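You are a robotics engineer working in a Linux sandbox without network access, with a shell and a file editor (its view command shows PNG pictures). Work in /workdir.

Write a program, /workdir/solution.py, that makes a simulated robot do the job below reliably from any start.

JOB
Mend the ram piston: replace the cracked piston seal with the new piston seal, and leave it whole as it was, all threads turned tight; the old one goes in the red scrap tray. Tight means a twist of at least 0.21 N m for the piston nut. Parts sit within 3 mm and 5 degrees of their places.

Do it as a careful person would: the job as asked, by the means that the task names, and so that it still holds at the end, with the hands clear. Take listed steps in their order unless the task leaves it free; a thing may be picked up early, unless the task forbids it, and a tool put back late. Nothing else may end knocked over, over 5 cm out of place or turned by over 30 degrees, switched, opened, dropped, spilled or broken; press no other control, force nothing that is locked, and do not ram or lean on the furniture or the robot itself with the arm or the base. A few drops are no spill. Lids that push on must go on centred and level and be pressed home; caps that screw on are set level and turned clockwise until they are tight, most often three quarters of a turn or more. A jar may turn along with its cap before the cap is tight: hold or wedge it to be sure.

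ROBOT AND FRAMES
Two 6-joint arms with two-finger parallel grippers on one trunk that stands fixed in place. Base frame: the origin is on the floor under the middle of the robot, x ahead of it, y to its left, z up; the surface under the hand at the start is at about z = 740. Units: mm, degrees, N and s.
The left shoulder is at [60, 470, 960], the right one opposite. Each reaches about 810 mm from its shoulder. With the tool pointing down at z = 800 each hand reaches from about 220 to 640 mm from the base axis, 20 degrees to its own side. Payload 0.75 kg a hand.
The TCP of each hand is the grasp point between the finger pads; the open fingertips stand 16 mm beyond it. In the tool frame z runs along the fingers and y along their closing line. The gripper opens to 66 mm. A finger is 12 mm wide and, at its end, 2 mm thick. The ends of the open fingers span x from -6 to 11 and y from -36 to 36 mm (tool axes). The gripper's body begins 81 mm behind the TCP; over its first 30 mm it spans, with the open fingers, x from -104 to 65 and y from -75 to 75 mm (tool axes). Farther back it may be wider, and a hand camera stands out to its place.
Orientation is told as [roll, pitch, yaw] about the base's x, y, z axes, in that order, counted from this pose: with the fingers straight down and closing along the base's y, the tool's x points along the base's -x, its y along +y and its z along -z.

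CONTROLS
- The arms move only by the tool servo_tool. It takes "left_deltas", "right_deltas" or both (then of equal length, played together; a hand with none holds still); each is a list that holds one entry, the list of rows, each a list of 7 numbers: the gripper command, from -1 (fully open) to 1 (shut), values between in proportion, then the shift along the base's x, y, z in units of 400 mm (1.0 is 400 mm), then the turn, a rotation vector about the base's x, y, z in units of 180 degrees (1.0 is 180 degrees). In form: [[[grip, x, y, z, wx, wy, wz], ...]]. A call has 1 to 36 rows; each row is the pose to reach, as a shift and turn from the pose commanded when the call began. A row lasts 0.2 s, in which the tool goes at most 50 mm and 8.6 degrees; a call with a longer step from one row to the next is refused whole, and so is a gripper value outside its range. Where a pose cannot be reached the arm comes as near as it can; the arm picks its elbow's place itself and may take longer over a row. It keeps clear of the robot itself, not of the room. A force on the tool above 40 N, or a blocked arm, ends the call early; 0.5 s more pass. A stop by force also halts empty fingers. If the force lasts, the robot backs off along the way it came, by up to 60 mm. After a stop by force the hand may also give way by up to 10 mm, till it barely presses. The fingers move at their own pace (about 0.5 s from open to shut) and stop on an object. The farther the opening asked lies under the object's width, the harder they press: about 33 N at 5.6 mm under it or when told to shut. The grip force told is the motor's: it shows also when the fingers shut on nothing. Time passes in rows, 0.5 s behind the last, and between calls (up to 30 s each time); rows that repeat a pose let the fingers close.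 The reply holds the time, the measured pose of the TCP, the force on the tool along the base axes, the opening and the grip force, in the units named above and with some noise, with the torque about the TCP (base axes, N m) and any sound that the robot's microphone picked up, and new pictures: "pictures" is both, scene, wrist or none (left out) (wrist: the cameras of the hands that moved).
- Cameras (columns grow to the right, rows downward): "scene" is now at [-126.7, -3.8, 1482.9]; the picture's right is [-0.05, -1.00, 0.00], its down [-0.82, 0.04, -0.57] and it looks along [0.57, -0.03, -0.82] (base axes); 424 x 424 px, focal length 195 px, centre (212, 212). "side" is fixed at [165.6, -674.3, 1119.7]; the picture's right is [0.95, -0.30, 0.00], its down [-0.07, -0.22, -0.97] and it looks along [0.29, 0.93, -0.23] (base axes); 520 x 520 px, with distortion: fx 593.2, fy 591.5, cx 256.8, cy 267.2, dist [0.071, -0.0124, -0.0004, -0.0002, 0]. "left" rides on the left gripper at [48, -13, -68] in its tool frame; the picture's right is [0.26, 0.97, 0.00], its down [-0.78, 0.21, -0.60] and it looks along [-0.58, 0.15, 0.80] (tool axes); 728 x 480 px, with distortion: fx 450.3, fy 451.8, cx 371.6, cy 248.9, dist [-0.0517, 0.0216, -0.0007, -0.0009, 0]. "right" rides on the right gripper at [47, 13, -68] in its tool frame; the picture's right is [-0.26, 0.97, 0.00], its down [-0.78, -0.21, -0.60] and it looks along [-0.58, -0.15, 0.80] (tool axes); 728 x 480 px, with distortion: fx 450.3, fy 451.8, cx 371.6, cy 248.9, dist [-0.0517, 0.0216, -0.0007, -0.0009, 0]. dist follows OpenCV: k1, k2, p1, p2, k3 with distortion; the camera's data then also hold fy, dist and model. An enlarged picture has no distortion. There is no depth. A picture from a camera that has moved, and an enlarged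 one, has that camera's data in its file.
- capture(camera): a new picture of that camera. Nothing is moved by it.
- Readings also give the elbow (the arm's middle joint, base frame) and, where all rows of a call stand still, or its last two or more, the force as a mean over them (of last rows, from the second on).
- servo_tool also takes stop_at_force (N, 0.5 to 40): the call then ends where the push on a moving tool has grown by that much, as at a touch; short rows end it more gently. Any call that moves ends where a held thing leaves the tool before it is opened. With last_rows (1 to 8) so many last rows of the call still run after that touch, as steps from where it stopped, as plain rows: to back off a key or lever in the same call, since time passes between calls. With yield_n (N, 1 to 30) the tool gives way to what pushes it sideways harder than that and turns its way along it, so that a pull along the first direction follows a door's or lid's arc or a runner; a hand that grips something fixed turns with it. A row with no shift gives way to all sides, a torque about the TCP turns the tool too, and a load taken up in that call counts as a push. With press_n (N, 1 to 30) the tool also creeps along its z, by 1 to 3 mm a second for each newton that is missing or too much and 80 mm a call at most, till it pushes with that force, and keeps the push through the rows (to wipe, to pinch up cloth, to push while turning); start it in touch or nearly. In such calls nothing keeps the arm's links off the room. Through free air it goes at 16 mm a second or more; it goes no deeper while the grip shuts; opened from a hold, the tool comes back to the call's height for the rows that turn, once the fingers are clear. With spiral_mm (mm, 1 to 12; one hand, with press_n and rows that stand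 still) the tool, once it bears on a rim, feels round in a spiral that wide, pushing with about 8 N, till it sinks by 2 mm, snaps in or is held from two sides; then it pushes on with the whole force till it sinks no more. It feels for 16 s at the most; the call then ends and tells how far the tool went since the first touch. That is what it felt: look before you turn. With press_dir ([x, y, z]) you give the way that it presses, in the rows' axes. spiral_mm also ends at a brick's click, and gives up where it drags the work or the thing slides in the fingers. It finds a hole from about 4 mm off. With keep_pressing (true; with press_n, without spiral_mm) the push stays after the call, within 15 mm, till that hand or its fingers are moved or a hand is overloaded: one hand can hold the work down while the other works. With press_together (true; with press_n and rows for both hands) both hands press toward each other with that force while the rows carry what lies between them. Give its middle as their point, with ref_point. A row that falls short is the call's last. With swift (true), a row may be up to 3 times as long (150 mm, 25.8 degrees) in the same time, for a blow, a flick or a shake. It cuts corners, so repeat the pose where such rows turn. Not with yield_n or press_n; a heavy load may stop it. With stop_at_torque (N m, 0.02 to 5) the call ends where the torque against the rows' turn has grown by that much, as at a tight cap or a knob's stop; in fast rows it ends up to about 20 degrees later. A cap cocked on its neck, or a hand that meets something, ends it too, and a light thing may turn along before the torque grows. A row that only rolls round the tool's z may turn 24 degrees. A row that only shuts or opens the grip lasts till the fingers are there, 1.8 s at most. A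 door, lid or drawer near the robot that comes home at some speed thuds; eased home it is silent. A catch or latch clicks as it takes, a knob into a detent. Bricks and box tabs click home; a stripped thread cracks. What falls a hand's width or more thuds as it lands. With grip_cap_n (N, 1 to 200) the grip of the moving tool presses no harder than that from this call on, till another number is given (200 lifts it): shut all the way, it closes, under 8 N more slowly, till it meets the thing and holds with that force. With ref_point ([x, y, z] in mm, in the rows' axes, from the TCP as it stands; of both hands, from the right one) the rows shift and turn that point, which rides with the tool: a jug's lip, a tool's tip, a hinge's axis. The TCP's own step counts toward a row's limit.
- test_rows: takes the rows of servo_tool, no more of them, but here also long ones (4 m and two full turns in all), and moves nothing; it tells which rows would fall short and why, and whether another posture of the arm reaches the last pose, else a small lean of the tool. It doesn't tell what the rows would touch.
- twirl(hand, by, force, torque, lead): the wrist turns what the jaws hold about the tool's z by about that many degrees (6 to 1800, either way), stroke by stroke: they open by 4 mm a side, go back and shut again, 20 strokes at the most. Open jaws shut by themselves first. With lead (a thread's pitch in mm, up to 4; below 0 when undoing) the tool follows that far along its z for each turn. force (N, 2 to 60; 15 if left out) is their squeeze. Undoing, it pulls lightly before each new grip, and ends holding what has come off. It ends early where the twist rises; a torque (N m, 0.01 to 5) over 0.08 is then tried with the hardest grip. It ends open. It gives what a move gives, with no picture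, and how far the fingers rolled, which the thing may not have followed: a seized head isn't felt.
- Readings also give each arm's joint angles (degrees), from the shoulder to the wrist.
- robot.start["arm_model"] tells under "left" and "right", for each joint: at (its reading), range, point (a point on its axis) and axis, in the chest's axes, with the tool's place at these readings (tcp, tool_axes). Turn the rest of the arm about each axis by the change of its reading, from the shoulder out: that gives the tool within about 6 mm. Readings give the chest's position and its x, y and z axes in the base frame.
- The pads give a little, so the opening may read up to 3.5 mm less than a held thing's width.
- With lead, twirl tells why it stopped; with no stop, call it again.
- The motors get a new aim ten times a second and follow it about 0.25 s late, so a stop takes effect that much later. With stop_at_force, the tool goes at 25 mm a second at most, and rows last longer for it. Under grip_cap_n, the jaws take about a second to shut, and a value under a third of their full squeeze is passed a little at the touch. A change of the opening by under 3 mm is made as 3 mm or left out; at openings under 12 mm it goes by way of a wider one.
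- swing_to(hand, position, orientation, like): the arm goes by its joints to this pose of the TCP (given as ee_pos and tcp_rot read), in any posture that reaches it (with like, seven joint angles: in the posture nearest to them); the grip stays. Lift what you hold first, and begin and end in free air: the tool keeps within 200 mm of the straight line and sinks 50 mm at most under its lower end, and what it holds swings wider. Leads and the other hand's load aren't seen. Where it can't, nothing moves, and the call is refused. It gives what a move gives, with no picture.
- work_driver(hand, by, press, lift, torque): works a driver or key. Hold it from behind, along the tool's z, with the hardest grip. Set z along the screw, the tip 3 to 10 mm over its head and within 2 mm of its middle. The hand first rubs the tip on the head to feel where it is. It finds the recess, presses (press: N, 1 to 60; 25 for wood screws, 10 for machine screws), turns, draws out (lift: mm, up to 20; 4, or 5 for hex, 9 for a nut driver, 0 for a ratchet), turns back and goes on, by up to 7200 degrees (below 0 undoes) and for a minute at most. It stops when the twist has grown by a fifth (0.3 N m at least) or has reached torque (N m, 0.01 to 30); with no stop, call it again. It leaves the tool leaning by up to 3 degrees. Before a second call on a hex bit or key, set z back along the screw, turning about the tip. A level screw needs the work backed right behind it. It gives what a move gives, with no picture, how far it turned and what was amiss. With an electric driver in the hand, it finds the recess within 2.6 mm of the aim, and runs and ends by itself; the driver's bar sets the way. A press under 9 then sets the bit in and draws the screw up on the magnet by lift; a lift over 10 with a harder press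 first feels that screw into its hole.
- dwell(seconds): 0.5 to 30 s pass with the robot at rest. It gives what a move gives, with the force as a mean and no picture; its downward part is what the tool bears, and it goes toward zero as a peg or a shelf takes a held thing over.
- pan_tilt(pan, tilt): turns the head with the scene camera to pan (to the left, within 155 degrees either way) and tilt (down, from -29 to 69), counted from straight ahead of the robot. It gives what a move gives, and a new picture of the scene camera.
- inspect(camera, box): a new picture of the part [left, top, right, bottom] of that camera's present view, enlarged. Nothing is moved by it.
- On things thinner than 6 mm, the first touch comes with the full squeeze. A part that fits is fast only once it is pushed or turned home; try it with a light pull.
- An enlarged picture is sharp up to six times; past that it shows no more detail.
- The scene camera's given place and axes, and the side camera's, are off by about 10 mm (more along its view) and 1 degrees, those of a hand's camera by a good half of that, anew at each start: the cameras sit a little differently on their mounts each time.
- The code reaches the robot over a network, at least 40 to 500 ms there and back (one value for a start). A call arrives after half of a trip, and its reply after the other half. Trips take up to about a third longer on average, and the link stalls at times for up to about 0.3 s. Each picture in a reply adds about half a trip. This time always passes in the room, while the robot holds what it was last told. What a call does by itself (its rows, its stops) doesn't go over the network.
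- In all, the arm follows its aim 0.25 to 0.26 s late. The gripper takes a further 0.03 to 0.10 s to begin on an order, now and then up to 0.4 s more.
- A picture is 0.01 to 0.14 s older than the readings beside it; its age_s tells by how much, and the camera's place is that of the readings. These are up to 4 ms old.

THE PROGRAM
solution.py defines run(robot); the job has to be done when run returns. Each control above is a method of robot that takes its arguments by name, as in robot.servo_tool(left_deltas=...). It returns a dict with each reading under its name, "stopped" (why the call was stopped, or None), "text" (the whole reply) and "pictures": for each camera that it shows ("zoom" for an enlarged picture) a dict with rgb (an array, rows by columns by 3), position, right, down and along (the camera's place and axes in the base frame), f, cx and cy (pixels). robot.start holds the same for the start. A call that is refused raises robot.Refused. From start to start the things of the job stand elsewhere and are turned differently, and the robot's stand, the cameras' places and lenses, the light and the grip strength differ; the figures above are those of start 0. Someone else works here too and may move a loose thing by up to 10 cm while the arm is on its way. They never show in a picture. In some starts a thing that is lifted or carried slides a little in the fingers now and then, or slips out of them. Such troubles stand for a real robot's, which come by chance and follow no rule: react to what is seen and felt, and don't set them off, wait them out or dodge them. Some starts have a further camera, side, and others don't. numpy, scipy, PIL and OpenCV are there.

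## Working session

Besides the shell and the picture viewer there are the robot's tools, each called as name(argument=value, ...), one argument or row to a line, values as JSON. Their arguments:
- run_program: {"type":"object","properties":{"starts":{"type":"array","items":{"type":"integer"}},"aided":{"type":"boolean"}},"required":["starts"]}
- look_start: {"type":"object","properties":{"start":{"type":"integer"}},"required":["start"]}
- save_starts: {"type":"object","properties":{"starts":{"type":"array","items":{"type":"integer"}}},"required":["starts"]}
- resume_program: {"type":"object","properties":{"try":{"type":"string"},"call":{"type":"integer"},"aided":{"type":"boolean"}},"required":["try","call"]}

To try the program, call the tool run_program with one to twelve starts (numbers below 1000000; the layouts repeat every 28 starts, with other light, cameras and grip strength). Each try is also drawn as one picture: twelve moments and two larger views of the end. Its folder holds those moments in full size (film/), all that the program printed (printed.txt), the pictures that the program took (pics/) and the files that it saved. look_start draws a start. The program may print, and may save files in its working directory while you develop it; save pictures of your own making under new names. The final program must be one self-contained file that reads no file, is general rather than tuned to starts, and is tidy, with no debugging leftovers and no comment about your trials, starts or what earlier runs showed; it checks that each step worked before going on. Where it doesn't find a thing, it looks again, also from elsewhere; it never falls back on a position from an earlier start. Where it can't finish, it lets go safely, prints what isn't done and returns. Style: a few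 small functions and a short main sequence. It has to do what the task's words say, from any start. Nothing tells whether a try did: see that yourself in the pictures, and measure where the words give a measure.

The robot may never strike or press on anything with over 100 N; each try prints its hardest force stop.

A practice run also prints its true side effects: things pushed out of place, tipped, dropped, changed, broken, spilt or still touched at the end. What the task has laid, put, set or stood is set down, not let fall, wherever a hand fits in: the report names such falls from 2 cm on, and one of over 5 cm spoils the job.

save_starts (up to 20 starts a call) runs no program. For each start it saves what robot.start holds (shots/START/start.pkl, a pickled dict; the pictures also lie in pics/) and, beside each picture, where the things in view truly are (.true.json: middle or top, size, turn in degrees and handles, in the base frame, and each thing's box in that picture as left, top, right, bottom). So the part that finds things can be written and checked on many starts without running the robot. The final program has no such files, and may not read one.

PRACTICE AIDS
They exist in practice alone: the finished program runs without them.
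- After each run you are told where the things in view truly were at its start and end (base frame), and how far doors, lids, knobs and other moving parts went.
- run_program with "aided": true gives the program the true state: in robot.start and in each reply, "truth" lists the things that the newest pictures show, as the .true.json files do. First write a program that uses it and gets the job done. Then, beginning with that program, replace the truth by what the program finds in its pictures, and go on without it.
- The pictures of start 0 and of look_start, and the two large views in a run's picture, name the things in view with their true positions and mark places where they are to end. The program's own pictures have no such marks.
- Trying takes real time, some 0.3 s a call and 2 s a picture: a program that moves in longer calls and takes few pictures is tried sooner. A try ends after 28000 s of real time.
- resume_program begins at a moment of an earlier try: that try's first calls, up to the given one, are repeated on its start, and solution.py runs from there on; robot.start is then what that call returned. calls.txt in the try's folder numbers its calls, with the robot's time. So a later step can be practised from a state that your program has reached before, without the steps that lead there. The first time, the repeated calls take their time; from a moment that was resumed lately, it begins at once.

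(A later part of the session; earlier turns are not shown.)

```bash
cd /workdir && sed -n '/>> .* bring end plate/,/>> .* bring guide/p' runs/030_start5/printed.txt | head -40 | cut -c1-175; sed -n '/^ *!! #455/,/>> .* bring guide/p' runs/030_start5/printed.txt | cut -c1-175; grep -h "feel_in" runs/030_start*/printed.txt | cut -c1-75 | awk '{print $3,$5,$6,$7,$8,$9}' | tr '\n' ';'
```

```text
>> #111 t 212 bring end plate
KEEP k0111 #111 t 212.0
>> #111 t 212 take end plate
    #114 l settle(1) miss [ 1.3 -1.1  0.1 -0.2  0.1 -0. ] [460.  281.4 937.6] [ 0.2 -0.1  0. ] F [1.8, -0.3, 1.0] Tz -0.02 w 65.6
    #115 fit end plate on ram q 0.81 [458.1 280.3 882.8] [ 0.8 -0.5  0.5] moved [ 0.3 -0.  -0.4] tilt 1.0
    #116 l settle(1) miss [-0.9  0.3 -1.4 -0.1  0.1  0.2] [462.5 280.  904.1] [ 0.1 -0.1 -0.2] F [2.0, -0.6, 0.2] Tz 0.05 w 65.6
    #117 l jaws(1) 0.0 [462.4 280.1 904.3] [ 0.1 -0.1 -0.2] F [1.2, 0.1, 1.8] Tz -0.06 w 47.2
>> #117 t 225 lift_off end plate
    #122 l push(5) 41.0 -> -2.9 [460.9 280.6 948.2] [ 0.1  0.  -0.4] F [-3.6, 3.2, -3.4] Tz -0.03 w 47.2
>> #122 t 234 lay_aside end plate
   !! #125 stopped in row 6 (left hand): the held thing left the tool; the commanded pose is now the measured one ['heard: thud']
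end plate: stopped in row 6 (left hand): the held thing left the tool; the commanded pose is now the measured one; trying again
>> #125 t 239 recover end plate
    #127 l jaws(1) 66.0 [445.2 410.  841.6] [ 0.1 -0.4  0.3] F [-1.7, -0.2, -0.6] Tz 0.01 w 66.0
>> #127 t 242 take end plate
    #129 search [457.4 416.2 740.7] 0.77
    #129 fit end plate on table q 0.85 [454.1 414.9 740.8] [ 0.   1.7 -0.4] moved [12.7  4.7  0.1] tilt 1.7
    #131 l settle(2) miss [-0.2  0.3  0.1  0.1 -0.2  0.1] [457.8 414.6 760.2] [-0.1  0.2 -0.1] F [-1.2, 0.2, -1.6] Tz 0.05 w 66.0
    #132 l jaws(1) 0.0 [458.  414.8 760.3] [-0.   0.2 -0.1] F [-1.3, 0.5, -0.6] Tz 0.02 w 47.2
    #134 l push(2) 20.0 -> -2.2 [459.4 414.5 782.5] [-0.1 -0.3 -0.3] F [0.3, 0.1, -1.9] Tz -0.03 w 47.2
>> #134 t 255 lay_aside end plate
    #137 l settle(1) miss [ 1.6 -0.7  0.5 -0.1 -0.1 -0.2] [412.2 420.6 773.3] [0.1 0.1 0.2] F [0.4, -0.1, -2.2] Tz 0.01 w 47.2
    #141 l push(4) -30.0 -> 16.3 [412.9 420.8 759.6] [ 0.1 -0.3 -0.1] F [-1.6, 1.4, 9.8] Tz 0.04 w 47.2
    #143 l jaws(1) 66.0 [412.4 420.9 760.2] [ 0.1 -0.2 -0.2] F [1.3, 0.4, -1.3] Tz -0.06 w 66.0
>> #143 t 270 bring guide ring
>> #537 t 1001 bring end plate
KEEP k0537 #537 t 1001.4
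>> #537 t 1001 take end plate
    #540 l settle(1) miss [ 0.4  0.4 -2.3 -0.1  0.2 -0.1] [411.2 420.6 797.5] [ 0.1 -0.2  0.1] F [2.8, -0.9, 0.2] Tz 0.01 w 65.6
    #541 search [414.1 423.  740.7] 0.72
    #541 fit end plate on table q 0.49 [409.6 421.1 748.2] [-0.9 -1.1  1.3] moved [1.5 0.  7.5] tilt 1.4
    #543 search [412.1 419.  740.7] 0.77
    #543 fit end plate on table q 0.90 [408.6 421.6 741. ] [ 0.3  1.7 -1.2] moved [0.5 0.5 0.3] tilt 1.7
    #550 l settle(7) miss [ 0.   0.9 -0.1  0.1  0.1 -0. ] [412.1 420.7 760.6] [-0.1 -0.1  0. ] F [-1.0, 1.0, -0.3] Tz 0.04 w 65.6
    #551 l jaws(1) 0.0 [412.1 420.5 760.6] [-0.2 -0.1  0.1] F [-0.2, -0.1, -0.2] Tz -0.03 w 47.2
    #553 l push(2) 20.0 -> -0.1 [411.6 420.7 780.7] [-0.2  0.   0.1] F [0.4, 0.3, -2.1] Tz -0.05 w 47.2
>> #553 t 1032 mount end plate
KEEP k0553 #553 t 1031.7
>> #553 t 1032 take_aim end plate
    #556 fit end plate on left q 0.83 [459.8 277.8 931.9] [-0.3 -1.1 -4.3] moved [ 0.2 -0.9 -0.7] tilt 1.1
   !! #455 stopped in row 5 (left hand): the held thing left the tool; the commanded pose is now the measured one []
      truth [('guide rin', [459.0, 279.0, 842.0], 0), ('back-up r', [460.0, 280.0, 850.0], 0), ('back-up r', [288.0, 309.0, 743.0], 0), ('guide rin', [319.0, 218.0, 745.0], 0)
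      truth [('guide rin', [459.0, 279.0, 842.0], 0), ('back-up r', [460.0, 280.0, 850.0], 0), ('back-up r', [288.0, 309.0, 743.0], 0), ('guide rin', [319.0, 218.0, 745.0], 0)
back-up ring: stopped in row 5 (left hand): the held thing left the tool; the commanded pose is now the measured one; trying again
>> #455 t 859 recover back-up ring
    #457 l jaws(1) 66.0 [288.8 311.8 865.4] [-0.   0.2  0.1] F [1.0, -1.7, -0.2] Tz 0.02 w 66.0
>> #457 t 862 take back-up ring
    #459 search [243.5 345.9 740.7] 0.52
    #459 fit back-up ring on table q 1.00 [240.8 342.6 744.6] [-1.2 -0.  -0.8] moved [-44.8  30.7   3.9] tilt 1.2
    #461 l settle(1) miss [ 2.4 -1.5  1.3 -0.4 -0.5 -0.2] [226.9 344.1 817.8] [0.4 0.5 0.2] F [-0.1, -1.0, -0.2] Tz 0.09 w 66.0
    #462 search [240.8 346.6 744.6] 0.86
    #462 fit back-up ring on table q 0.79 [241.8 347.  742.8] [-0.1  1.6 -0.4] moved [ 1.1  4.4 -1.8] tilt 1.6
    #470 l settle(8) miss [ 1.3 -0.9  0.9 -0.3 -0.3  0.1] [244.  347.9 761.4] [ 0.3  0.3 -0.1] F [0.8, -0.5, -2.6] Tz 0.06 w 66.0
    #471 l jaws(1) 0.0 [243.7 348.1 761.5] [ 0.3  0.4 -0.3] F [0.8, -1.0, -0.8] Tz 0.03 w 48.0
    #473 l push(2) 20.0 -> -1.2 [242.1 347.8 782.7] [ 0.1  0.6 -0. ] F [-2.4, 1.1, 0.1] Tz -0.01 w 48.0
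>> #473 t 891 mount back-up ring
KEEP k0473 #473 t 890.9
>> #473 t 891 take_aim back-up ring
    #477 l settle(2) miss [-0.7 -0.3  0.4  0.  -0.1  0.3] [458.8 280.8 952.1] [ 0.3  0.5 -0.3] F [3.3, -2.0, 0.0] Tz 0.06 w 47.2
    #478 fit back-up ring on left q 0.66 [461.  281.1 932.1] [ 0.1  2.3 -0.5] moved [ 4.1  1.4 -1.2] tilt 2.3
    #478 fit ram on table q 0.87 [456.9 279.6 741.4] [-0.   0.2  1.4] moved [ 0.7  0.2 -0.9] tilt 0.2
      truth [('guide rin', [459.0, 279.0, 842.0], 0), ('back-up r', [460.0, 280.0, 850.0], 0), ('back-up r', [464.0, 281.0, 934.0], 1), ('guide rin', [319.0, 218.0, 745.0], 0)
>> #478 t 902 thread back-up ring
    #483 l settle(5) miss [ 0.2 -0.3 -0.5 -0.1 -0.1 -0. ] [455.1 279.5 909.2] [ 0.  -2.4  0. ] F [0.6, 0.7, -0.6] Tz 0.02 w 47.2
    #491 l feel_in(13) miss [-0.4 -0.8  4.2 -0.2 -0.4  0. ] [455.1 280.3 899.6] [ 0.4 -1.5 -0. ] F [-4.7, 2.9, 4.0] Tz 0.0 w 47.2
    #499 l push(8) -15.8 -> 3.2 [455.6 281.  887. ] [ 0.7 -1.1  0.1] F [-3.7, 1.9, 14.9] Tz 0.0 w 46.8
    #501 l jaws(1) 66.0 [455.6 281.2 887.5] [ 0.8 -1.  -0. ] F [-2.2, 0.7, -0.6] Tz 0.01 w 66.0
    #504 fit back-up ring on ram q 0.98 [458.2 280.3 868.5] [-0.4 -0.8 -0.3] moved [-0.  -1.   1.2] tilt 0.9
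      truth [('guide rin', [460.0, 280.0, 842.0], 0), ('back-up r', [460.0, 281.0, 850.0], 0), ('back-up r', [460.0, 280.0, 869.0], 0), ('guide rin', [319.0, 218.0, 745.0], 0)
>> #504 t 943 bring guide ring
feel_in(16) [-0.9 1. 5.9 -0.2 -0.4;feel_in(14) [-0.5 0.8 5.1 -0.1 -0.1;feel_in(19) [ 0.1 0.1 4.8 -0.2;feel_in(16) [ 1.5 0.7 4.5 -0.3;feel_in(14) [-0.2 0.1 6.7 -0.3 -0.2;feel_in(15) [-1.2 0. 5.9 -0.1 0.;feel_in(8) [ 0. 0.2 4.1 -0.3;feel_in(14) [-0.8 -0.2 5.1 -0.1 -0.1;feel_in(14) [-0.6 1.5 5.2 -0.5 -0.5;feel_in(19) [-0.6 0.6 4.5 -0.2 -0.2;feel_in(12) [-0.6 0.1 5.1 -0.3 -0.1;feel_in(11) [ 0. -0.2 5.4 -0.4;feel_in(12) [ 0.4 -0.3 5. -0.4;feel_in(13) [ 0.1 0.2 5. -0.3;feel_in(17) [ 0.6 0. 6.6 -0.3;feel_in(11) [-0.3 0.8 6.9 -0.3 -0.5;feel_in(18) [-0.9 0.9 5.8 -0.2 -0.5;feel_in(14) [-1.8 -0.9 1.6 -0.1 -0.1;feel_in(15) [ 0.5 -0.2 4.1 -0.2;feel_in(8) [-0.4 -0.4 5.2 -0.2 -0.1;feel_in(16) [-1.1 -0.3 6.4 -0.3 -0.5;feel_in(11) [-1. -0.8 4.6 -0.3 -0.;feel_in(8) [ 0.3 -0.3 4. -0.1;feel_in(15) [-1.9 1.1 4. 0. -0.1;feel_in(13) [-1.7 -1. 4.2 -0.2 -0.1;feel_in(13) [ 0.9 -0.6 5.5 -0.2;feel_in(14) [-0.6 -0.5 7.7 -0.3 -0.6;feel_in(12) [-1.1 -0.8 6.1 -0.7 -0.1;feel_in(14) [-0.1 -0. 5.7 -0.3 -0.2;feel_in(10) [-0.3 -0.3 4.3 -0.4 -0.2;feel_in(12) [-0.2 1.2 4.3 -0.1 -0.3;feel_in(21) [-1.5 -1.2 5.5 -0.2 -0.3;feel_in(16) [ 0.8 -0.4 6. -0.5;feel_in(15) [-1.2 0.3 5.1 -0. -0.1;feel_in(13) [-0. 0.4 5.4 -0.3 -0.3;feel_in(10) [ 0.8 -0.2 6.2 -0.1;feel_in(12) [ 0.4 0. 4.9 -0.3;feel_in(14) [ 0.3 1. 6.1 -0.4;feel_in(15) [-0. 0.6 6.7 -0.4 -0.4;feel_in(13) [-0.8 0. 4.6 -0.1 -0.1;feel_in(16) [ 0.7 0.1 4.4 -0.5;feel_in(14) [ 0.2 0.2 5.9 -0.4;feel_in(10) [-0.7 1.6 4. 0.2 0.3;feel_in(16) [-0.7 -0.1 5. -0. -0.3;feel_in(8) [-0.6 -0.3 4.3 -0.2 -0.;feel_in(16) [-1.2 0.1 6.9 -0.4 -0.4;feel_in(20) [-1.5 -0.6 4.2 -0. -0.3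;feel_in(14) [ 0.1 0.5 5.1 -0.1;feel_in(10) [-0.3 -0.9 6. -0.2 -0.2;feel_in(16) [-1. 0.8 6.9 -0.3 -0.1;feel_in(15) [-1.2 -0.3 6.7 -0.1 -0.4;feel_in(9) [-0.8 0.2 4.1 -0.1 -0.2;feel_in(9) [ 0.2 0.1 4.1 -0.5;feel_in(15) [-2.9 -0.7 2.4 -0. 0.1;feel_in(13) [-0.4 -0.8 4.2 -0.2 -0.4;feel_in(10) [ 0.3 -0.6 5.9 -0.1;feel_in(12) [-1.2 1. 6.8 -0.1 -0.4;feel_in(11) [-1. 0.1 4.4 -0. -0.4;feel_in(9) [-0.9 0.4 4.4 -0. -0.3;feel_in(10) [-0.9 -0.4 6.5 -0.3 -0.5;feel_in(15) [-1.7 -1.2 5.3 -0.1 -0.2;feel_in(17) [-0.4 -0. 6.9 -0.4 -0.6;feel_in(15) [-0.2 -0.6 7.3 -0.7 -0.5;feel_in(14) [-1.1 -0.3 5.4 -0.4 -0.2;feel_in(7) [-0.3 -0.7 5.1 -0.1 -0.3;feel_in(14) [-0.3 -0.7 5.5 -0.4 -0.4;feel_in(14) [-0.5 0.3 5.5 0.1 -0.3;feel_in(16) [-1.5 -1.1 4.8 -0.6 -0.3;feel_in(11) [ 1.1 -0.3 4.4 -0.4;feel_in(15) [-0.2 -0.7 6.7 -0.4 -0.5;feel_in(12) [-0.7 -1.2 4.9 -0.3 -0.1;feel_in(13) [-0.2 -0.7 6.7 -0.4 -0.5;feel_in(9) [-0.4 -0.7 5.9 -0.2 -0.4;
```

```bash
cd /workdir && wc -l src/*.py && cat src/a_geo.py src/b_things.py
```

```text
  163 src/a_geo.py
  101 src/b_things.py
  120 src/c_vision.py
  247 src/d_hand.py
  176 src/e_bench.py
  425 src/f_job.py
 1232 total
"""Replaces the cracked seal of the ram piston.

The left hand takes the stack off the rod and lays it out on the mat. It holds the piston down while the right hand
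draws the seal off the hub and scraps it, then builds the stack up again with the new seal and tightens the nut.
Lengths are in mm, angles in degrees, and poses are 4 x 4 matrices in the base frame.
"""
from operator import itemgetter

import cv2
import numpy as np
from numpy.linalg import inv, norm
from scipy.spatial.transform import Rotation


class Mishap(Exception):
    """A move went wrong; the step can be tried again."""


class Unfinished(Exception):
    """A step of the job can't be done."""


# ---------------------------------------------------------------- geometry

DOWN = np.diag([-1.0, 1.0, -1.0])


def turn(vector):
    return Rotation.from_rotvec(vector, degrees=True).as_matrix()


def turn_of(R):
    return Rotation.from_matrix(R).as_rotvec(degrees=True)


def frame(R=np.eye(3), p=(0, 0, 0)):
    T = np.eye(4)
    T[:3, :3], T[:3, 3] = R, p
    return T


def shift(x=0.0, y=0.0, z=0.0):
    return frame(p=(x, y, z))


def spin(angle):
    return frame(turn([0, 0, angle]))


def twist(x):
    return frame(turn(x[3:]), x[:3])


def put(T, points):
    return np.asarray(points, float) @ T[:3, :3].T + T[:3, 3]


def unit(v):
    return v / (norm(v, axis=-1, keepdims=True) + 1e-9)


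def heading(v):
    return np.degrees(np.arctan2(v[1], v[0]))


def upright(T):
    return shift(*T[:3, 3]) @ spin(heading(T[:3, 0]))


def tilt_of(T):
    return np.degrees(np.arccos(min(1.0, abs(T[2, 2]))))


def difference(A, B):
    """The shift and the rotation vector that lead from pose A to pose B."""
    return np.r_[B[:3, 3] - A[:3, 3], turn_of(B[:3, :3] @ A[:3, :3].T)]


def between(A, B, share):
    way = difference(A, B) * share
    return frame(turn(way[3:]) @ A[:3, :3], A[:3, 3] + way[:3])


def grid(*axes):
    return np.stack(np.meshgrid(*axes, indexing='ij'), -1).reshape(-1, len(axes)).astype(float)


def polygon(radius, sides=48):
    angles = np.arange(sides) * 2 * np.pi / sides
    return radius * np.c_[np.cos(angles), np.sin(angles)]


def rectangle(a, b):
    return np.array([[a, b], [-a, b], [-a, -b], [a, -b]], float)


def at_height(outline, z):
    return np.c_[outline, np.full(len(outline), z)]


# A solid is an upright prism: (outline, foot, top).

def moved(solids, T):
    return [(outline @ T[:2, :2].T + T[:2, 3], foot + T[2, 3], top + T[2, 3]) for outline, foot, top in solids]


def corners(solids):
    return np.vstack([at_height(outline, z) for outline, *ends in solids for z in ends])


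def depths(points, solid):
    """How far the points lie under each face of a solid."""
    outline, foot, top = solid
    sides = unit((np.roll(outline, -1, 0) - outline)[:, ::-1] * [1, -1])
    return np.c_[(sides * outline).sum(1) - points[:, :2] @ sides.T, top - points[:, 2], points[:, 2] - foot]


def gap(points, solids):
    return min(-depths(points, solid).min(1).max() for solid in solids)


def hidden(points, eye, solids):
    """Which points lie behind one of the solids, seen from the eye."""
    result = np.zeros(len(points), bool)
    for solid in solids:
        depth = depths(points, solid) - 0.15
        rate = depth - depths(eye[None], solid) + 0.15 + 1e-9
        enter = np.where(rate < 0, depth / rate, 0).max(1).clip(0)
        result |= enter < np.where(rate > 0, depth / rate, 1).min(1).clip(None, 1)
    return result


# An array of edges has a row for each point: the point, then its tangent.

def rim(outline, z):
    if len(outline) > 6:
        return np.c_[at_height(outline, z), at_height(unit(outline[:, ::-1] * [-1, 1]), 0)]
    sides, shares = np.roll(outline, -1, 0) - outline, np.linspace(0.08, 0.92, 24 if len(outline) == 4 else 7)
    points = (outline[:, None] + shares[:, None] * sides[:, None]).reshape(-1, 2)
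    return np.c_[at_height(points, z), at_height(np.repeat(unit(sides), len(shares), 0), 0)]


def facing(edges, eye):
    return ((eye[:2] - edges[:, :2]) * edges[:, 4:2:-1] * [1, -1]).sum(1) > 0


def outline_edges(solid, eye):
    """The edges of a solid that stand out when it is seen from the eye."""
    outline, foot, top = solid
    upper, lower = rim(outline, top), rim(outline, foot)
    bearing = outline @ [-eye[1], eye[0]] / ((eye[:2] - outline) @ eye[:2])
    flanks = [[*outline[i], z, 0, 0, 1] for i in (bearing.argmin(), bearing.argmax())
              for z in np.arange(foot + 1.5, top - 1, 2.5)]
    return np.vstack([upper[(facing(upper, eye) != (eye[2] > top)) | (len(outline) <= 6)],
                      lower[facing(lower, eye) != (eye[2] < foot)], *flanks])


def bore_edges(radius, foot, top, eye):
    """The near edge of a bore's mouth, and what shows of its far end."""
    mouth, end = rim(polygon(radius), top), rim(polygon(radius), foot)
    sight = end[:, :2] + (eye[:2] - end[:, :2]) * (top - foot) / (eye[2] - foot)
    return np.r_[mouth[facing(mouth, eye)], end[norm(sight, axis=1) < radius - 0.2]]


# ---------------------------------------------------------------- the things of the job

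# Tones are (brightness, red over green, blue over green) in log units, counted from the mat's.
MAT, RED, BLUE, ORANGE = (0, 0, 0), (-0.65, 2.55, 0.1), (-0.1, -0.6, 1.25), (-0.2, 1.4, -0.75)
BRASS, WHITE, STEEL = (-0.2, 0.5, -0.7), (0.55, 0.35, 0.25), (0.2, 0.3, 0.35)
GREY, BLACK = (-0.4, 0.4, 0.2), (-0.8, 0.3, 0.4)

TABLE_HEIGHT = 740
ROD_TOP, HUB_TOP = 173.5, 142.5
ROD_BORE, HUB_BORE = 10.4, 17.35
NUT_HOME, NUT_TORQUE = 162.5, 0.5
ASKEW = 8


class Thing:
    """A rigid thing whose place is told from the thing (or hand) that carries it.

    marks pairs tones with the points that show them. seat is the height of its foot on the ram, and tip the
    height of the fingertips over its foot when it is gripped, with the jaws that width apart.
    """

    def __init__(self, name, solids=(), marks=(), bore=0.0, seat=0.0, width=0.0, tip=3.5):
        self.name, self.solids, self.marks, self.bore = name, list(solids), list(marks), bore
        self.seat, self.width, self.tip = seat, width, tip
        self.entry = HUB_TOP if bore == HUB_BORE else ROD_TOP
        self.base, self.place, self.load = None, np.eye(4), []

    @property
    def pose(self):
        return self.base.pose @ self.place if self.base else self.place

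    def height_over(self, other):
        return self.pose[2, 3] - other.pose[2, 3]

    def put_on(self, base, pose):
        if self.base:
            self.base.load.remove(self)
        base.load.append(self)
        self.base, self.place = base, inv(base.pose) @ pose

    def shape(self, without=None):
        """Its solids, with those of all that it carries."""
        return self.solids + [solid for thing in self.load if thing is not without
                              for solid in moved(thing.shape(without), thing.place)]

    def edges(self):
        """A function that gives the edges that are seen from an eye point."""
        solids = self.shape()
        screens = moved(self.base.shape(without=self), inv(upright(self.place))) if self.base else []
        screens = [solid for solid in screens if norm(solid[0].mean(0)) < 160]

        def seen_from(eye):
            edges = np.vstack([outline_edges(solid, eye) for solid in solids])
            edges = edges[~hidden(edges[:, :3], eye, solids)]
            if self.bore and eye[2] > self.solids[-1][2] + 20:
                edges = np.r_[edges, bore_edges(self.bore, self.solids[0][1] + 0.3, self.solids[-1][2] - 0.3, eye)]
            return edges[~hidden(edges[:, :3], eye, screens)]

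        return seen_from


def disc(radius, foot, top, sides=48):
    """A turned part as a solid, without its chamfers."""
    chamfer = 0.5 if sides > 6 else 0.2
    return polygon(radius, sides), foot + chamfer, top - chamfer


def circle(radius, z):
    return at_height(polygon(radius, 16), z)


def band(radius, z, half_angle=45):
    """Points on the side of a ring that is turned to the robot."""
    angles = np.radians(np.linspace(-half_angle, half_angle, 11))
    return at_height(-radius * np.c_[np.cos(angles), np.sin(angles)], z)


def ring(name, tone, radius, height, bore, seat, sides=48):
    face = radius * np.cos(np.pi / sides)
    marks = [(tone, circle((face + bore) / 2, height)), (MAT, circle(radius + height + 4, 0))]
    return Thing(name, [disc(radius, 0, height, sides)], marks, bore, seat, 2 * face - 1)


def make_ram():
    solids = [(rectangle(52, 62), 0, 7.5), (rectangle(27.1, 38.1), 10.5, 43.3), disc(15, 43, 85), disc(10, 84, ROD_TOP)]
    marks = [(ORANGE, band(25, 101.5)), (ORANGE, band(25, 137.5)), (BRASS, circle(13, 176.5)), (MAT, band(95, 0))]
    return Thing('ram', solids, marks)


def make_piston():
    """The piston body with the guide ring and the back-up ring that stay on it."""
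    solids = [disc(24, 0, 12), disc(25, 12, 22), disc(24.5, 22, 29), disc(17, 28.5, 58)]
    marks = [(ORANGE, band(25, 17)), (WHITE, band(24.5, 25.5)), (STEEL, circle(13.5, 58)), (MAT, band(36, 0))]
    return Thing('piston body', solids, marks, ROD_BORE, seat=84.5, width=33, tip=44)


def make_tray():
    marks = [(RED, grid(range(-54, 55, 9), range(-68, 69, 8), [22]))]
    return Thing('scrap tray', [(rectangle(55, 70), 0, 35)], marks)
```

```bash
cd /workdir && cat src/c_vision.py
```

```text
# ---------------------------------------------------------------- pictures

MAT_POINTS = grid(np.arange(240, 660, 4), np.arange(-300, 640, 4), [TABLE_HEIGHT])


class View:
    """A picture, with the pose of its camera and the part of it that nothing in the hand covers."""

    def __init__(self, picture, pose=None):
        self.rgb = picture['rgb']
        self.size = np.array(self.rgb.shape[1::-1])
        axes = np.array([picture['right'], picture['down'], picture['along']]).T
        self.pose = frame(turn(turn_of(axes)), picture['position']) if pose is None else pose
        self.focal = np.array([picture['f'], picture.get('fy', picture['f'])])
        self.centre = np.array([picture['cx'], picture['cy']]) - 0.5
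        self.dist = np.array(picture.get('dist', np.zeros(5)), float)
        r, g, b = np.log(cv2.GaussianBlur(self.rgb.astype(np.float32), (0, 0), 0.7) + 14).transpose(2, 0, 1)
        self.tones = np.dstack([(r + g + b) / 3, 2 * (r - g), 2 * (b - g)])
        self.free = np.ones(self.rgb.shape[:2], np.float32)

    def project(self, points):
        """Pixels of points that are given in the camera's axes."""
        x, y = np.moveaxis(points[..., :2] / np.maximum(points[..., 2:], 1), -1, 0)
        k1, k2, p1, p2, k3 = self.dist
        r = np.minimum(x * x + y * y, 2)
        gain = 1 + r * (k1 + r * (k2 + r * k3))
        return np.stack([x * gain + 2 * p1 * x * y + p2 * (r + 2 * x * x),
                         y * gain + 2 * p2 * x * y + p1 * (r + 2 * y * y)], -1) * self.focal + self.centre

    def pixels(self, points):
        return self.project(put(inv(self.pose), points))

    def sample(self, image, pixels):
        """Values of an image at an array (m, n, 2) of pixels; zero outside it."""
        return cv2.remap(image, pixels.astype(np.float32), None, cv2.INTER_LINEAR)

    def sees(self, pixels):
        inside = ((pixels > 3) & (pixels < self.size - 4)).all(-1)
        return inside & (self.sample(self.free, pixels[None])[0] > 0.5)

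    def cover(self, points):
        """Leaves out the part of the picture that lies behind these points."""
        hull = cv2.convexHull(self.pixels(points).clip(-3000, 3000).astype(np.int32))
        cv2.fillConvexPoly(self.free, hull, 0)
        cv2.polylines(self.free, [hull], True, 0, 7)

    def likeness(self, tone):
        """For each pixel, from 0 to 1, how much it looks like the tone."""
        tones = self.tones[::4, ::4].reshape(-1, 3)
        green = tones[(tones[:, 1] < -0.08) & (tones[:, 2] < -0.12) & (tones[:, 1:].sum(1) < -0.45)]
        mat = np.median(green if len(green) else tones, 0)
        spread = 0.13 + 0.27 * norm(tone[1:])
        return np.exp(-np.square((self.tones - mat - tone) / [0.55, spread, spread]).sum(2)).astype(np.float32)

    def search(self, marks, places):
        """The place at which the marks match the picture best, and how well: from 0 to 1, and 0.2 where unseen."""
        score = np.ones(len(places))
        for tone, points in marks:
            pixels = self.pixels(places[:, None] + points)
            score *= 0.2 + self.sample((self.likeness(tone) - 0.2) * self.free, pixels).mean(1)
        return places[score.argmax()], abs(score.max()) ** (1 / len(marks))

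    def find_edges(self, points, tangents, reach):
        """For model edge points in camera axes: the nearby picture edges, their normals and weights."""
        at = self.project(points)
        along = unit(self.project(points + 0.2 * tangents) - at)
        normal = along[:, ::-1] * [-1, 1]
        s = np.arange(-reach - 1.5, reach + 1.6, 0.5)
        line = at[:, None] + s[:, None] * normal[:, None]
        tones = sum(self.sample(self.tones, (line + k * along[:, None]).clip(0, self.size - 1.01))
                    for k in (-1.5, 0, 1.5)) / 3
        step, s = norm(tones[:, 4:] - tones[:, :-4], axis=2), s[3:-3]
        before, mid, after = step[:, :-2], step[:, 1:-1], step[:, 2:]
        score = ((mid >= before) & (mid > after)) * mid / (mid + 0.25) * np.exp(-(s / reach) ** 2)
        best = np.arange(len(at)), score.argmax(1)
        fine = 0.25 * (before - after)[best] / np.minimum((before + after - 2 * mid)[best], -1e-6)
        weight = (score[best] > 0) * np.clip((mid[best] - 0.04) / 0.15, 0, 1)
        return at + (s[best[1]] + fine.clip(-0.5, 0.5))[:, None] * normal, normal, weight


def fit(sights, prior, spread, start=None):
    """Refines the pose of a thing on the edges in its pictures.

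    sights holds pairs of a view and a function that gives the thing's edges as seen from an eye point.
    spread is how far the pose may be off the prior, along and about the thing's axes.
    Returns the share of edge points that were found in place, and the pose.
    """
    pose, stiffness = prior if start is None else start, np.diag(1 / np.square(spread))
    for reach in (14, 10, 8, 6, 4, 3, 2, 2):
        misses, slopes, weights = [], [], []
        for view, seen_from in sights:
            to_camera = inv(view.pose) @ pose
            edges = seen_from(inv(to_camera)[:3, 3])
            if len(edges):
                edges = edges[view.sees(view.project(put(to_camera, edges[:, :3])))]
            if len(edges) < 20:
                return 0.0, pose
            at, normal, weight = view.find_edges(put(to_camera, edges[:, :3]), edges[:, 3:] @ to_camera[:3, :3].T, reach)
            miss, *nudged = [((view.project(put(to_camera @ twist(x), edges[:, :3])) - at) * normal).sum(1)
                             for x in np.r_[np.zeros((1, 6)), np.eye(6) / 100]]
            misses.append(miss), slopes.append((nudged - miss).T * 100), weights.append(weight)
        miss, slope, weight = map(np.concatenate, (misses, slopes, weights))
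        x, off = np.zeros(6), difference(np.eye(4), inv(prior) @ pose)
        for _ in range(12):
            trust = slope.T * weight / (1 + ((miss + slope @ x) * 4 / reach) ** 2) / max(reach, 3)
            x = -np.linalg.solve(trust @ slope + stiffness, trust @ miss + stiffness @ off)
        pose = pose @ twist(x)
    return float(np.mean((np.abs(miss + slope @ x) < 1) & (weight > 0.2))), pose


def best_fit(view, thing, guesses, spread):
    """The best of the fits that begin at these poses; a very good one ends the search."""
    best, edges = (0.0, guesses[0]), thing.edges()
    for guess in guesses:
        best = max(best, fit([(view, edges)], guess, spread), key=itemgetter(0))
        if best[0] > 0.8:
            break
    return best
```

```bash
cd /workdir && cat src/d_hand.py
```

```text
# ---------------------------------------------------------------- the arms

PAD_MIDDLE = 3.5


def block(*spans):
    return grid(*(np.linspace(low, high, int((high - low) / 18) + 2) for low, high in spans))


# Points on the gripper's body, in the tool frame: rail, motor, bracket and camera.
GRIPPER = np.vstack([block((-35, 30), (-75, 75), (-107, -68)), block((-30, 30), (-30, 30), (-230, -100)),
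                     block((-104, -30), (-25, 25), (-170, -108)), block((42, 74), (-30, 30), (-110, -62))])
BARE = len(GRIPPER) + 36


def finger(side, width, lengths):
    """Points on the edges of one finger, at these lengths from its tip."""
    return np.array([[x + dx * up, side * (width / 2 + y + dy * up), 16 - up] for up in lengths
                     for x, y, dx, dy in ((8.8, 0, 0.21, 0.1), (8.8, 2.5, 0.21, 0.41), (-0.9, 0, -0.36, 0.1))])


def finger_edges(width):
    """The outline of both fingers as their camera sees it: points, tangents and outward directions."""
    up, across = np.linspace(2, 50, 24)[:, None], np.linspace(0.15, 0.85, 8)[:, None]
    near, far = np.array([0.211, 0.41, -1]), np.array([-0.358, 0.099, -1])
    lines = [([8.76, 2.44, 16] + 0.7 * up * near, near, [1, 1, 0]), ([-0.91, 0, 16] + up * far, far, [-1, -1, 0]),
             ([-0.91, 0, 16] + across * [9.67, 0, 0], [1, 0, 0], [0, -1, 1])]
    one = np.vstack([np.c_[p + [0, width / 2, 0], np.tile(np.r_[t, o], (len(p), 1))] for p, t, o in lines])
    return np.r_[one, one * np.tile([1, -1, 1], 3)]


def grasp(yaw, lean, tip):
    """The tool's pose from the foot of a ring, with the fingertips on its diameter and that far above its foot.

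    The fingers lean out of the vertical and point toward the heading yaw.
    """
    slope = frame(turn([0, -lean, 0]) @ DOWN)
    return spin(yaw) @ shift(z=tip + 5.3 * np.sin(np.radians(lean))) @ slope @ shift(-PAD_MIDDLE, 0, -16)


class Hand(Thing):
    """One arm. Its pose is that of the TCP, with the tilt error of the readings taken out."""

    JOINTS = [0, 1, 3, 4, 5, 6]
    DEAD_BAND = np.array([0.16, 0.58, 0.18, 0.0, 0.02, 0.03])
    COMPLIANCE = np.array([0.29, 0.3, 0.2, 0.8, 0.5, 2.0])

    def __init__(self, robot, readings, side):
        super().__init__(side)
        self.robot, self.readings = robot, readings
        model, chest = robot.start['arm_model'][side], np.array(robot.start['chest position'])
        self.zero, self.limits = np.array(model['at'])[self.JOINTS], np.array(model['range'])[self.JOINTS]
        self.points, self.axes = np.array(model['point'])[self.JOINTS] + chest, unit(np.array(model['axis'])[self.JOINTS])
        self.tool = frame(turn(turn_of(np.array(model['tool_axes']).T)), model['tcp'] + chest)
        self.error, self.grip = np.eye(3), -1.0
        self.command = self.joints(frame(DOWN, self.value('ee_pos')))
        self.sag = self.command - self.angles()
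        self.mount = inv(self.read_pose()) @ View(robot.start['pictures'][side]).pose

    def value(self, name):
        return self.readings[f'{self.name}_{name}']

    def angles(self):
        return np.array(self.value('joint angles'))[self.JOINTS]

    def read_pose(self):
        R = Rotation.from_euler('xyz', self.value('tcp_rot'), degrees=True).as_matrix()
        return frame(R @ DOWN, self.value('ee_pos'))

    def bearing(self, pose):
        return heading(pose[:3, 3] - self.points[1])

    def error_at(self, pose):
        """The rotation from the read to the true orientation; it turns along with the arm's plane."""
        plane = turn([0, 0, self.bearing(pose)])
        return plane @ self.error @ plane.T

    @property
    def pose(self):
        T = self.read_pose()
        return frame(self.error_at(T) @ T[:3, :3], T[:3, 3])

    def level(self, seen):
        """Corrects the tilt error by the seen pose of an upright thing, and returns that thing's true pose."""
        before, across = self.pose, np.cross(seen[:3, 2], [0, 0, 1])
        plane = turn([0, 0, self.bearing(before)])
        self.error = plane.T @ turn(unit(across) * tilt_of(seen)) @ plane @ self.error
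        return self.pose @ inv(before) @ seen

    def forward(self, q):
        """The pose that these joint angles read as, and its Jacobian."""
        T, axes = np.eye(4), []
        for R, axis, point in zip(turn(self.axes * (q - self.zero)[:, None]), self.axes, self.points):
            axes.append((T[:3, :3] @ axis, put(T, point)))
            T = T @ frame(R, point - R @ point)
        T = T @ self.tool
        axis, point = np.array(axes).transpose(1, 0, 2)
        return T, np.c_[np.radians(np.cross(axis, T[:3, 3] - point)), axis].T

    def joints(self, target, q=None):
        q = self.angles() if q is None else q
        for _ in range(30):
            T, jacobian = self.forward(q)
            miss = difference(T, target)
            if np.abs(miss).max() < 0.005:
                break
            step = np.linalg.lstsq(jacobian, miss, rcond=1e-4)[0]
            q = q + step / max(1, np.abs(step).max() / 10)
        return q

    def reaches(self, target):
        q, margin = self.joints(target), np.array([5, 2, 12, 5, 5, 5])
        inside = (q > self.limits[:, 0] + margin) & (q < self.limits[:, 1] - margin)
        return inside.all() and norm(difference(self.forward(q)[0], target)) < 0.1

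    def headroom(self, pose):
        """How far above a pose the arm still reaches."""
        return next((rise for rise in range(300, 0, -20) if self.reaches(shift(z=rise) @ pose)), 0)

    def hull(self, width=66):
        """Points on the gripper and on what it holds, in the tool frame."""
        fingers = [finger(side, width, (0, 10, 20, 35, 50, 65)) for side in (1, -1)]
        return np.vstack([GRIPPER, *fingers, *(put(part.place, corners(part.shape())[::4]) for part in self.load)])

    def play(self, steps, **options):
        """Plays rows that are given as changes of the commanded joint angles."""
        start = self.forward(self.command)[0]
        rows = [[self.grip, *difference(start, self.forward(self.command + step)[0]) / np.repeat([400, 180], 3)]
                for step in steps]
        reply = self.robot.servo_tool(**{f'{self.name}_deltas': [np.array(rows).tolist()]}, **options)
        self.readings.update(reply)
        stop = reply['stopped'] or ('the pose is out of reach' if 'out of reach' in reply['text'] else '')
        self.command = self.angles() + self.sag if stop or 'press_n' in options else self.command + steps[-1]
        if 'left the tool' in stop or (stop and not {'press_n', 'stop_at_torque'} & set(options)):
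            raise Mishap(stop)
        return reply

    def wait(self, rows=1, **options):
        return self.play([np.zeros(6)] * rows, **options)

    def move(self, target, pace=36, extra=0.0):
        """A straight move. Each joint is led by its dead band on the way and is relaxed at the end."""
        start, end = self.read_pose(), frame(self.error_at(target).T @ target[:3, :3], target[:3, 3])
        way = difference(start, end)
        n = int(np.clip(np.ceil(max(norm(way[:3]) / pace, norm(way[3:]) / 6)), 1, 33))
        path = [self.joints(start)]
        for share in np.arange(1, n + 1) / n:
            path.append(self.joints(between(start, end, share), path[-1]))
        path = np.array(path) - path[0]
        path[:, 3:5] *= np.where(np.abs(path[:, 3:5]).max(0) < 0.4, 0.6, 1)
        path[1:] += extra
        led = path[1:] + self.DEAD_BAND * np.clip(np.diff(path, axis=0) * n ** 0.5 / 0.06, -1, 1)
        self.play([*led, led[-1], led[-1], path[-1]])

    def settle(self, target, tolerance=0.7, pace=12):
        """Moves in free air until the readings are within the tolerance of the target."""
        for _ in range(8):
            miss = difference(self.pose, target)
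            if max(norm(miss[:2]), abs(miss[2]) * 0.7, norm(miss[3:])) < tolerance:
                break
            self.move(target, pace)
        self.sag = self.command - self.angles()

    def push(self, rise, limit, step=12, rock=0):
        """Moves up or down by rise, in steps, against a force up to the limit. Returns the way that is left.

        Where a step falls short, the command is reshaped so that the soft joints make a vertical force of it,
        and the last joint rocks by that many degrees to free a ring that has cocked.
        """
        goal, idle, way, short = self.pose[2, 3] + rise, self.value('ft_force')[2], np.sign(rise), 0.0
        for _ in range(int(abs(rise) / step + limit)):
            left, spare = way * (goal - self.pose[2, 3]), limit - way * (idle - self.value('ft_force')[2])
            if left < 0.5 or spare < 0:
                break
            jacobian = self.forward(self.angles())[1]
            forcing, moving = self.COMPLIANCE * jacobian[2], np.linalg.solve(jacobian, np.eye(6)[2])
            target = shift(z=way * min(step, left + 1, max(spare / 1.5, 2))) @ self.pose
            self.move(target, max(2, step / 3), short * (forcing / (jacobian[2] @ forcing) - moving))
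            if rock and way * (target[2, 3] - self.pose[2, 3]) > 1.5 and way * (goal - self.pose[2, 3]) > 5:
                self.play(np.outer([1, 1, -1, -1, 0], [0, 0, 0, 0, 0, rock]))
            short = target[2, 3] - self.pose[2, 3]
        return way * (goal - self.pose[2, 3])

    def feel_in(self, target, depth):
        """Sinks gently through a pose to this depth below it, circling where the load bears on a rim.

        The shoulder alone does the sinking, which keeps the hand from drifting sideways.
        """
        now, jacobian = self.forward(self.angles())
        step, stalls = np.eye(6)[1] * -2 / jacobian[2, 1], -2
        self.settle(self.forward(self.angles() - 2.5 * step)[0] @ inv(now) @ target)
        self.play([np.sign(step) * self.DEAD_BAND] * 2)
        while stalls < 5 and self.pose[2, 3] > target[2, 3] - depth:
            before = self.pose[2, 3]
            circling = np.c_[np.zeros((8, 3)), polygon(0.35 * (stalls - 1), 8), [3, 3, -3, -3] * 2]
            self.play([step] * 2 if stalls < 2 else [*circling, np.zeros(6), np.zeros(6)])
            stalls = 0 if self.pose[2, 3] < before - 1.1 else stalls + 1

    def relax(self):
        """Takes back what the command lies beyond a touch."""
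        self.play(np.outer([0.5, 1, 1], self.angles() + self.sag - self.command))

    def roll_room(self, way):
        """How far the last joint can still turn counter-clockwise (way 1) or clockwise, as seen from above."""
        return self.limits[5, 1] - 4 - way * np.sign(self.forward(self.command)[1][5, 5]) * self.command[5]

    def roll(self, angle, pace=18, **options):
        """Turns the last joint alone, counter-clockwise as seen from above. Tells whether it was stopped."""
        calls = int(abs(angle) / 172) + 1
        n, change = int(abs(angle) / calls / pace) + 1, angle / calls * np.sign(self.forward(self.command)[1][5, 5])
        rows = np.outer(np.arange(1, n + 1) / n, [0, 0, 0, 0, 0, change])
        return any(self.play(rows, **options)['stopped'] for _ in range(calls))

    def unwind(self):
        self.roll((self.roll_room(1) - self.roll_room(-1)) / 2)

    def jaws(self, width):
        grip = float(np.clip(1 - width / 33, -1, 1))
        if grip != self.grip:
            self.grip = grip
            self.wait(3)

    def look(self):
        view = View(self.wait(pictures='wrist')['pictures'][self.name], self.pose @ self.mount)
        for side in (1, -1):
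            view.cover(put(self.pose, finger(side, self.value('width'), (0, 20, 40, 55))))
        return view

    def find_mount(self):
        """Finds the camera's true place on the gripper from the fingers in its pictures."""
        sights = []
        for width in (46, 66):
            self.jaws(width)
            view, edges = self.look(), finger_edges(self.value('width'))
            view.pose, view.free[:] = np.eye(4), 1
            sights.append((view, lambda eye, edges=edges: edges[:, :6]))
        tool, shifts = inv(self.mount), grid(range(-14, 15), range(-14, 15), range(-18, 19, 2))
        shade = cv2.GaussianBlur(view.tones[..., 0].clip(3.9, 4.7), (0, 0), 1)
        outer, inner = (view.sample(shade, view.project(put(tool, edges[:, :3] + k * edges[:, 6:]) + shifts[:, None]))
                        for k in (0.8, -0.8))
        best = shifts[((outer - inner) * (outer * inner > 0)).sum(1).argmax()]
        quality, tool = fit(sights, tool, [6, 6, 6, 0.5, 0.5, 0.5], shift(*best) @ tool)
        if quality > 0.5:
            self.mount = inv(tool)
        return quality > 0.5
```

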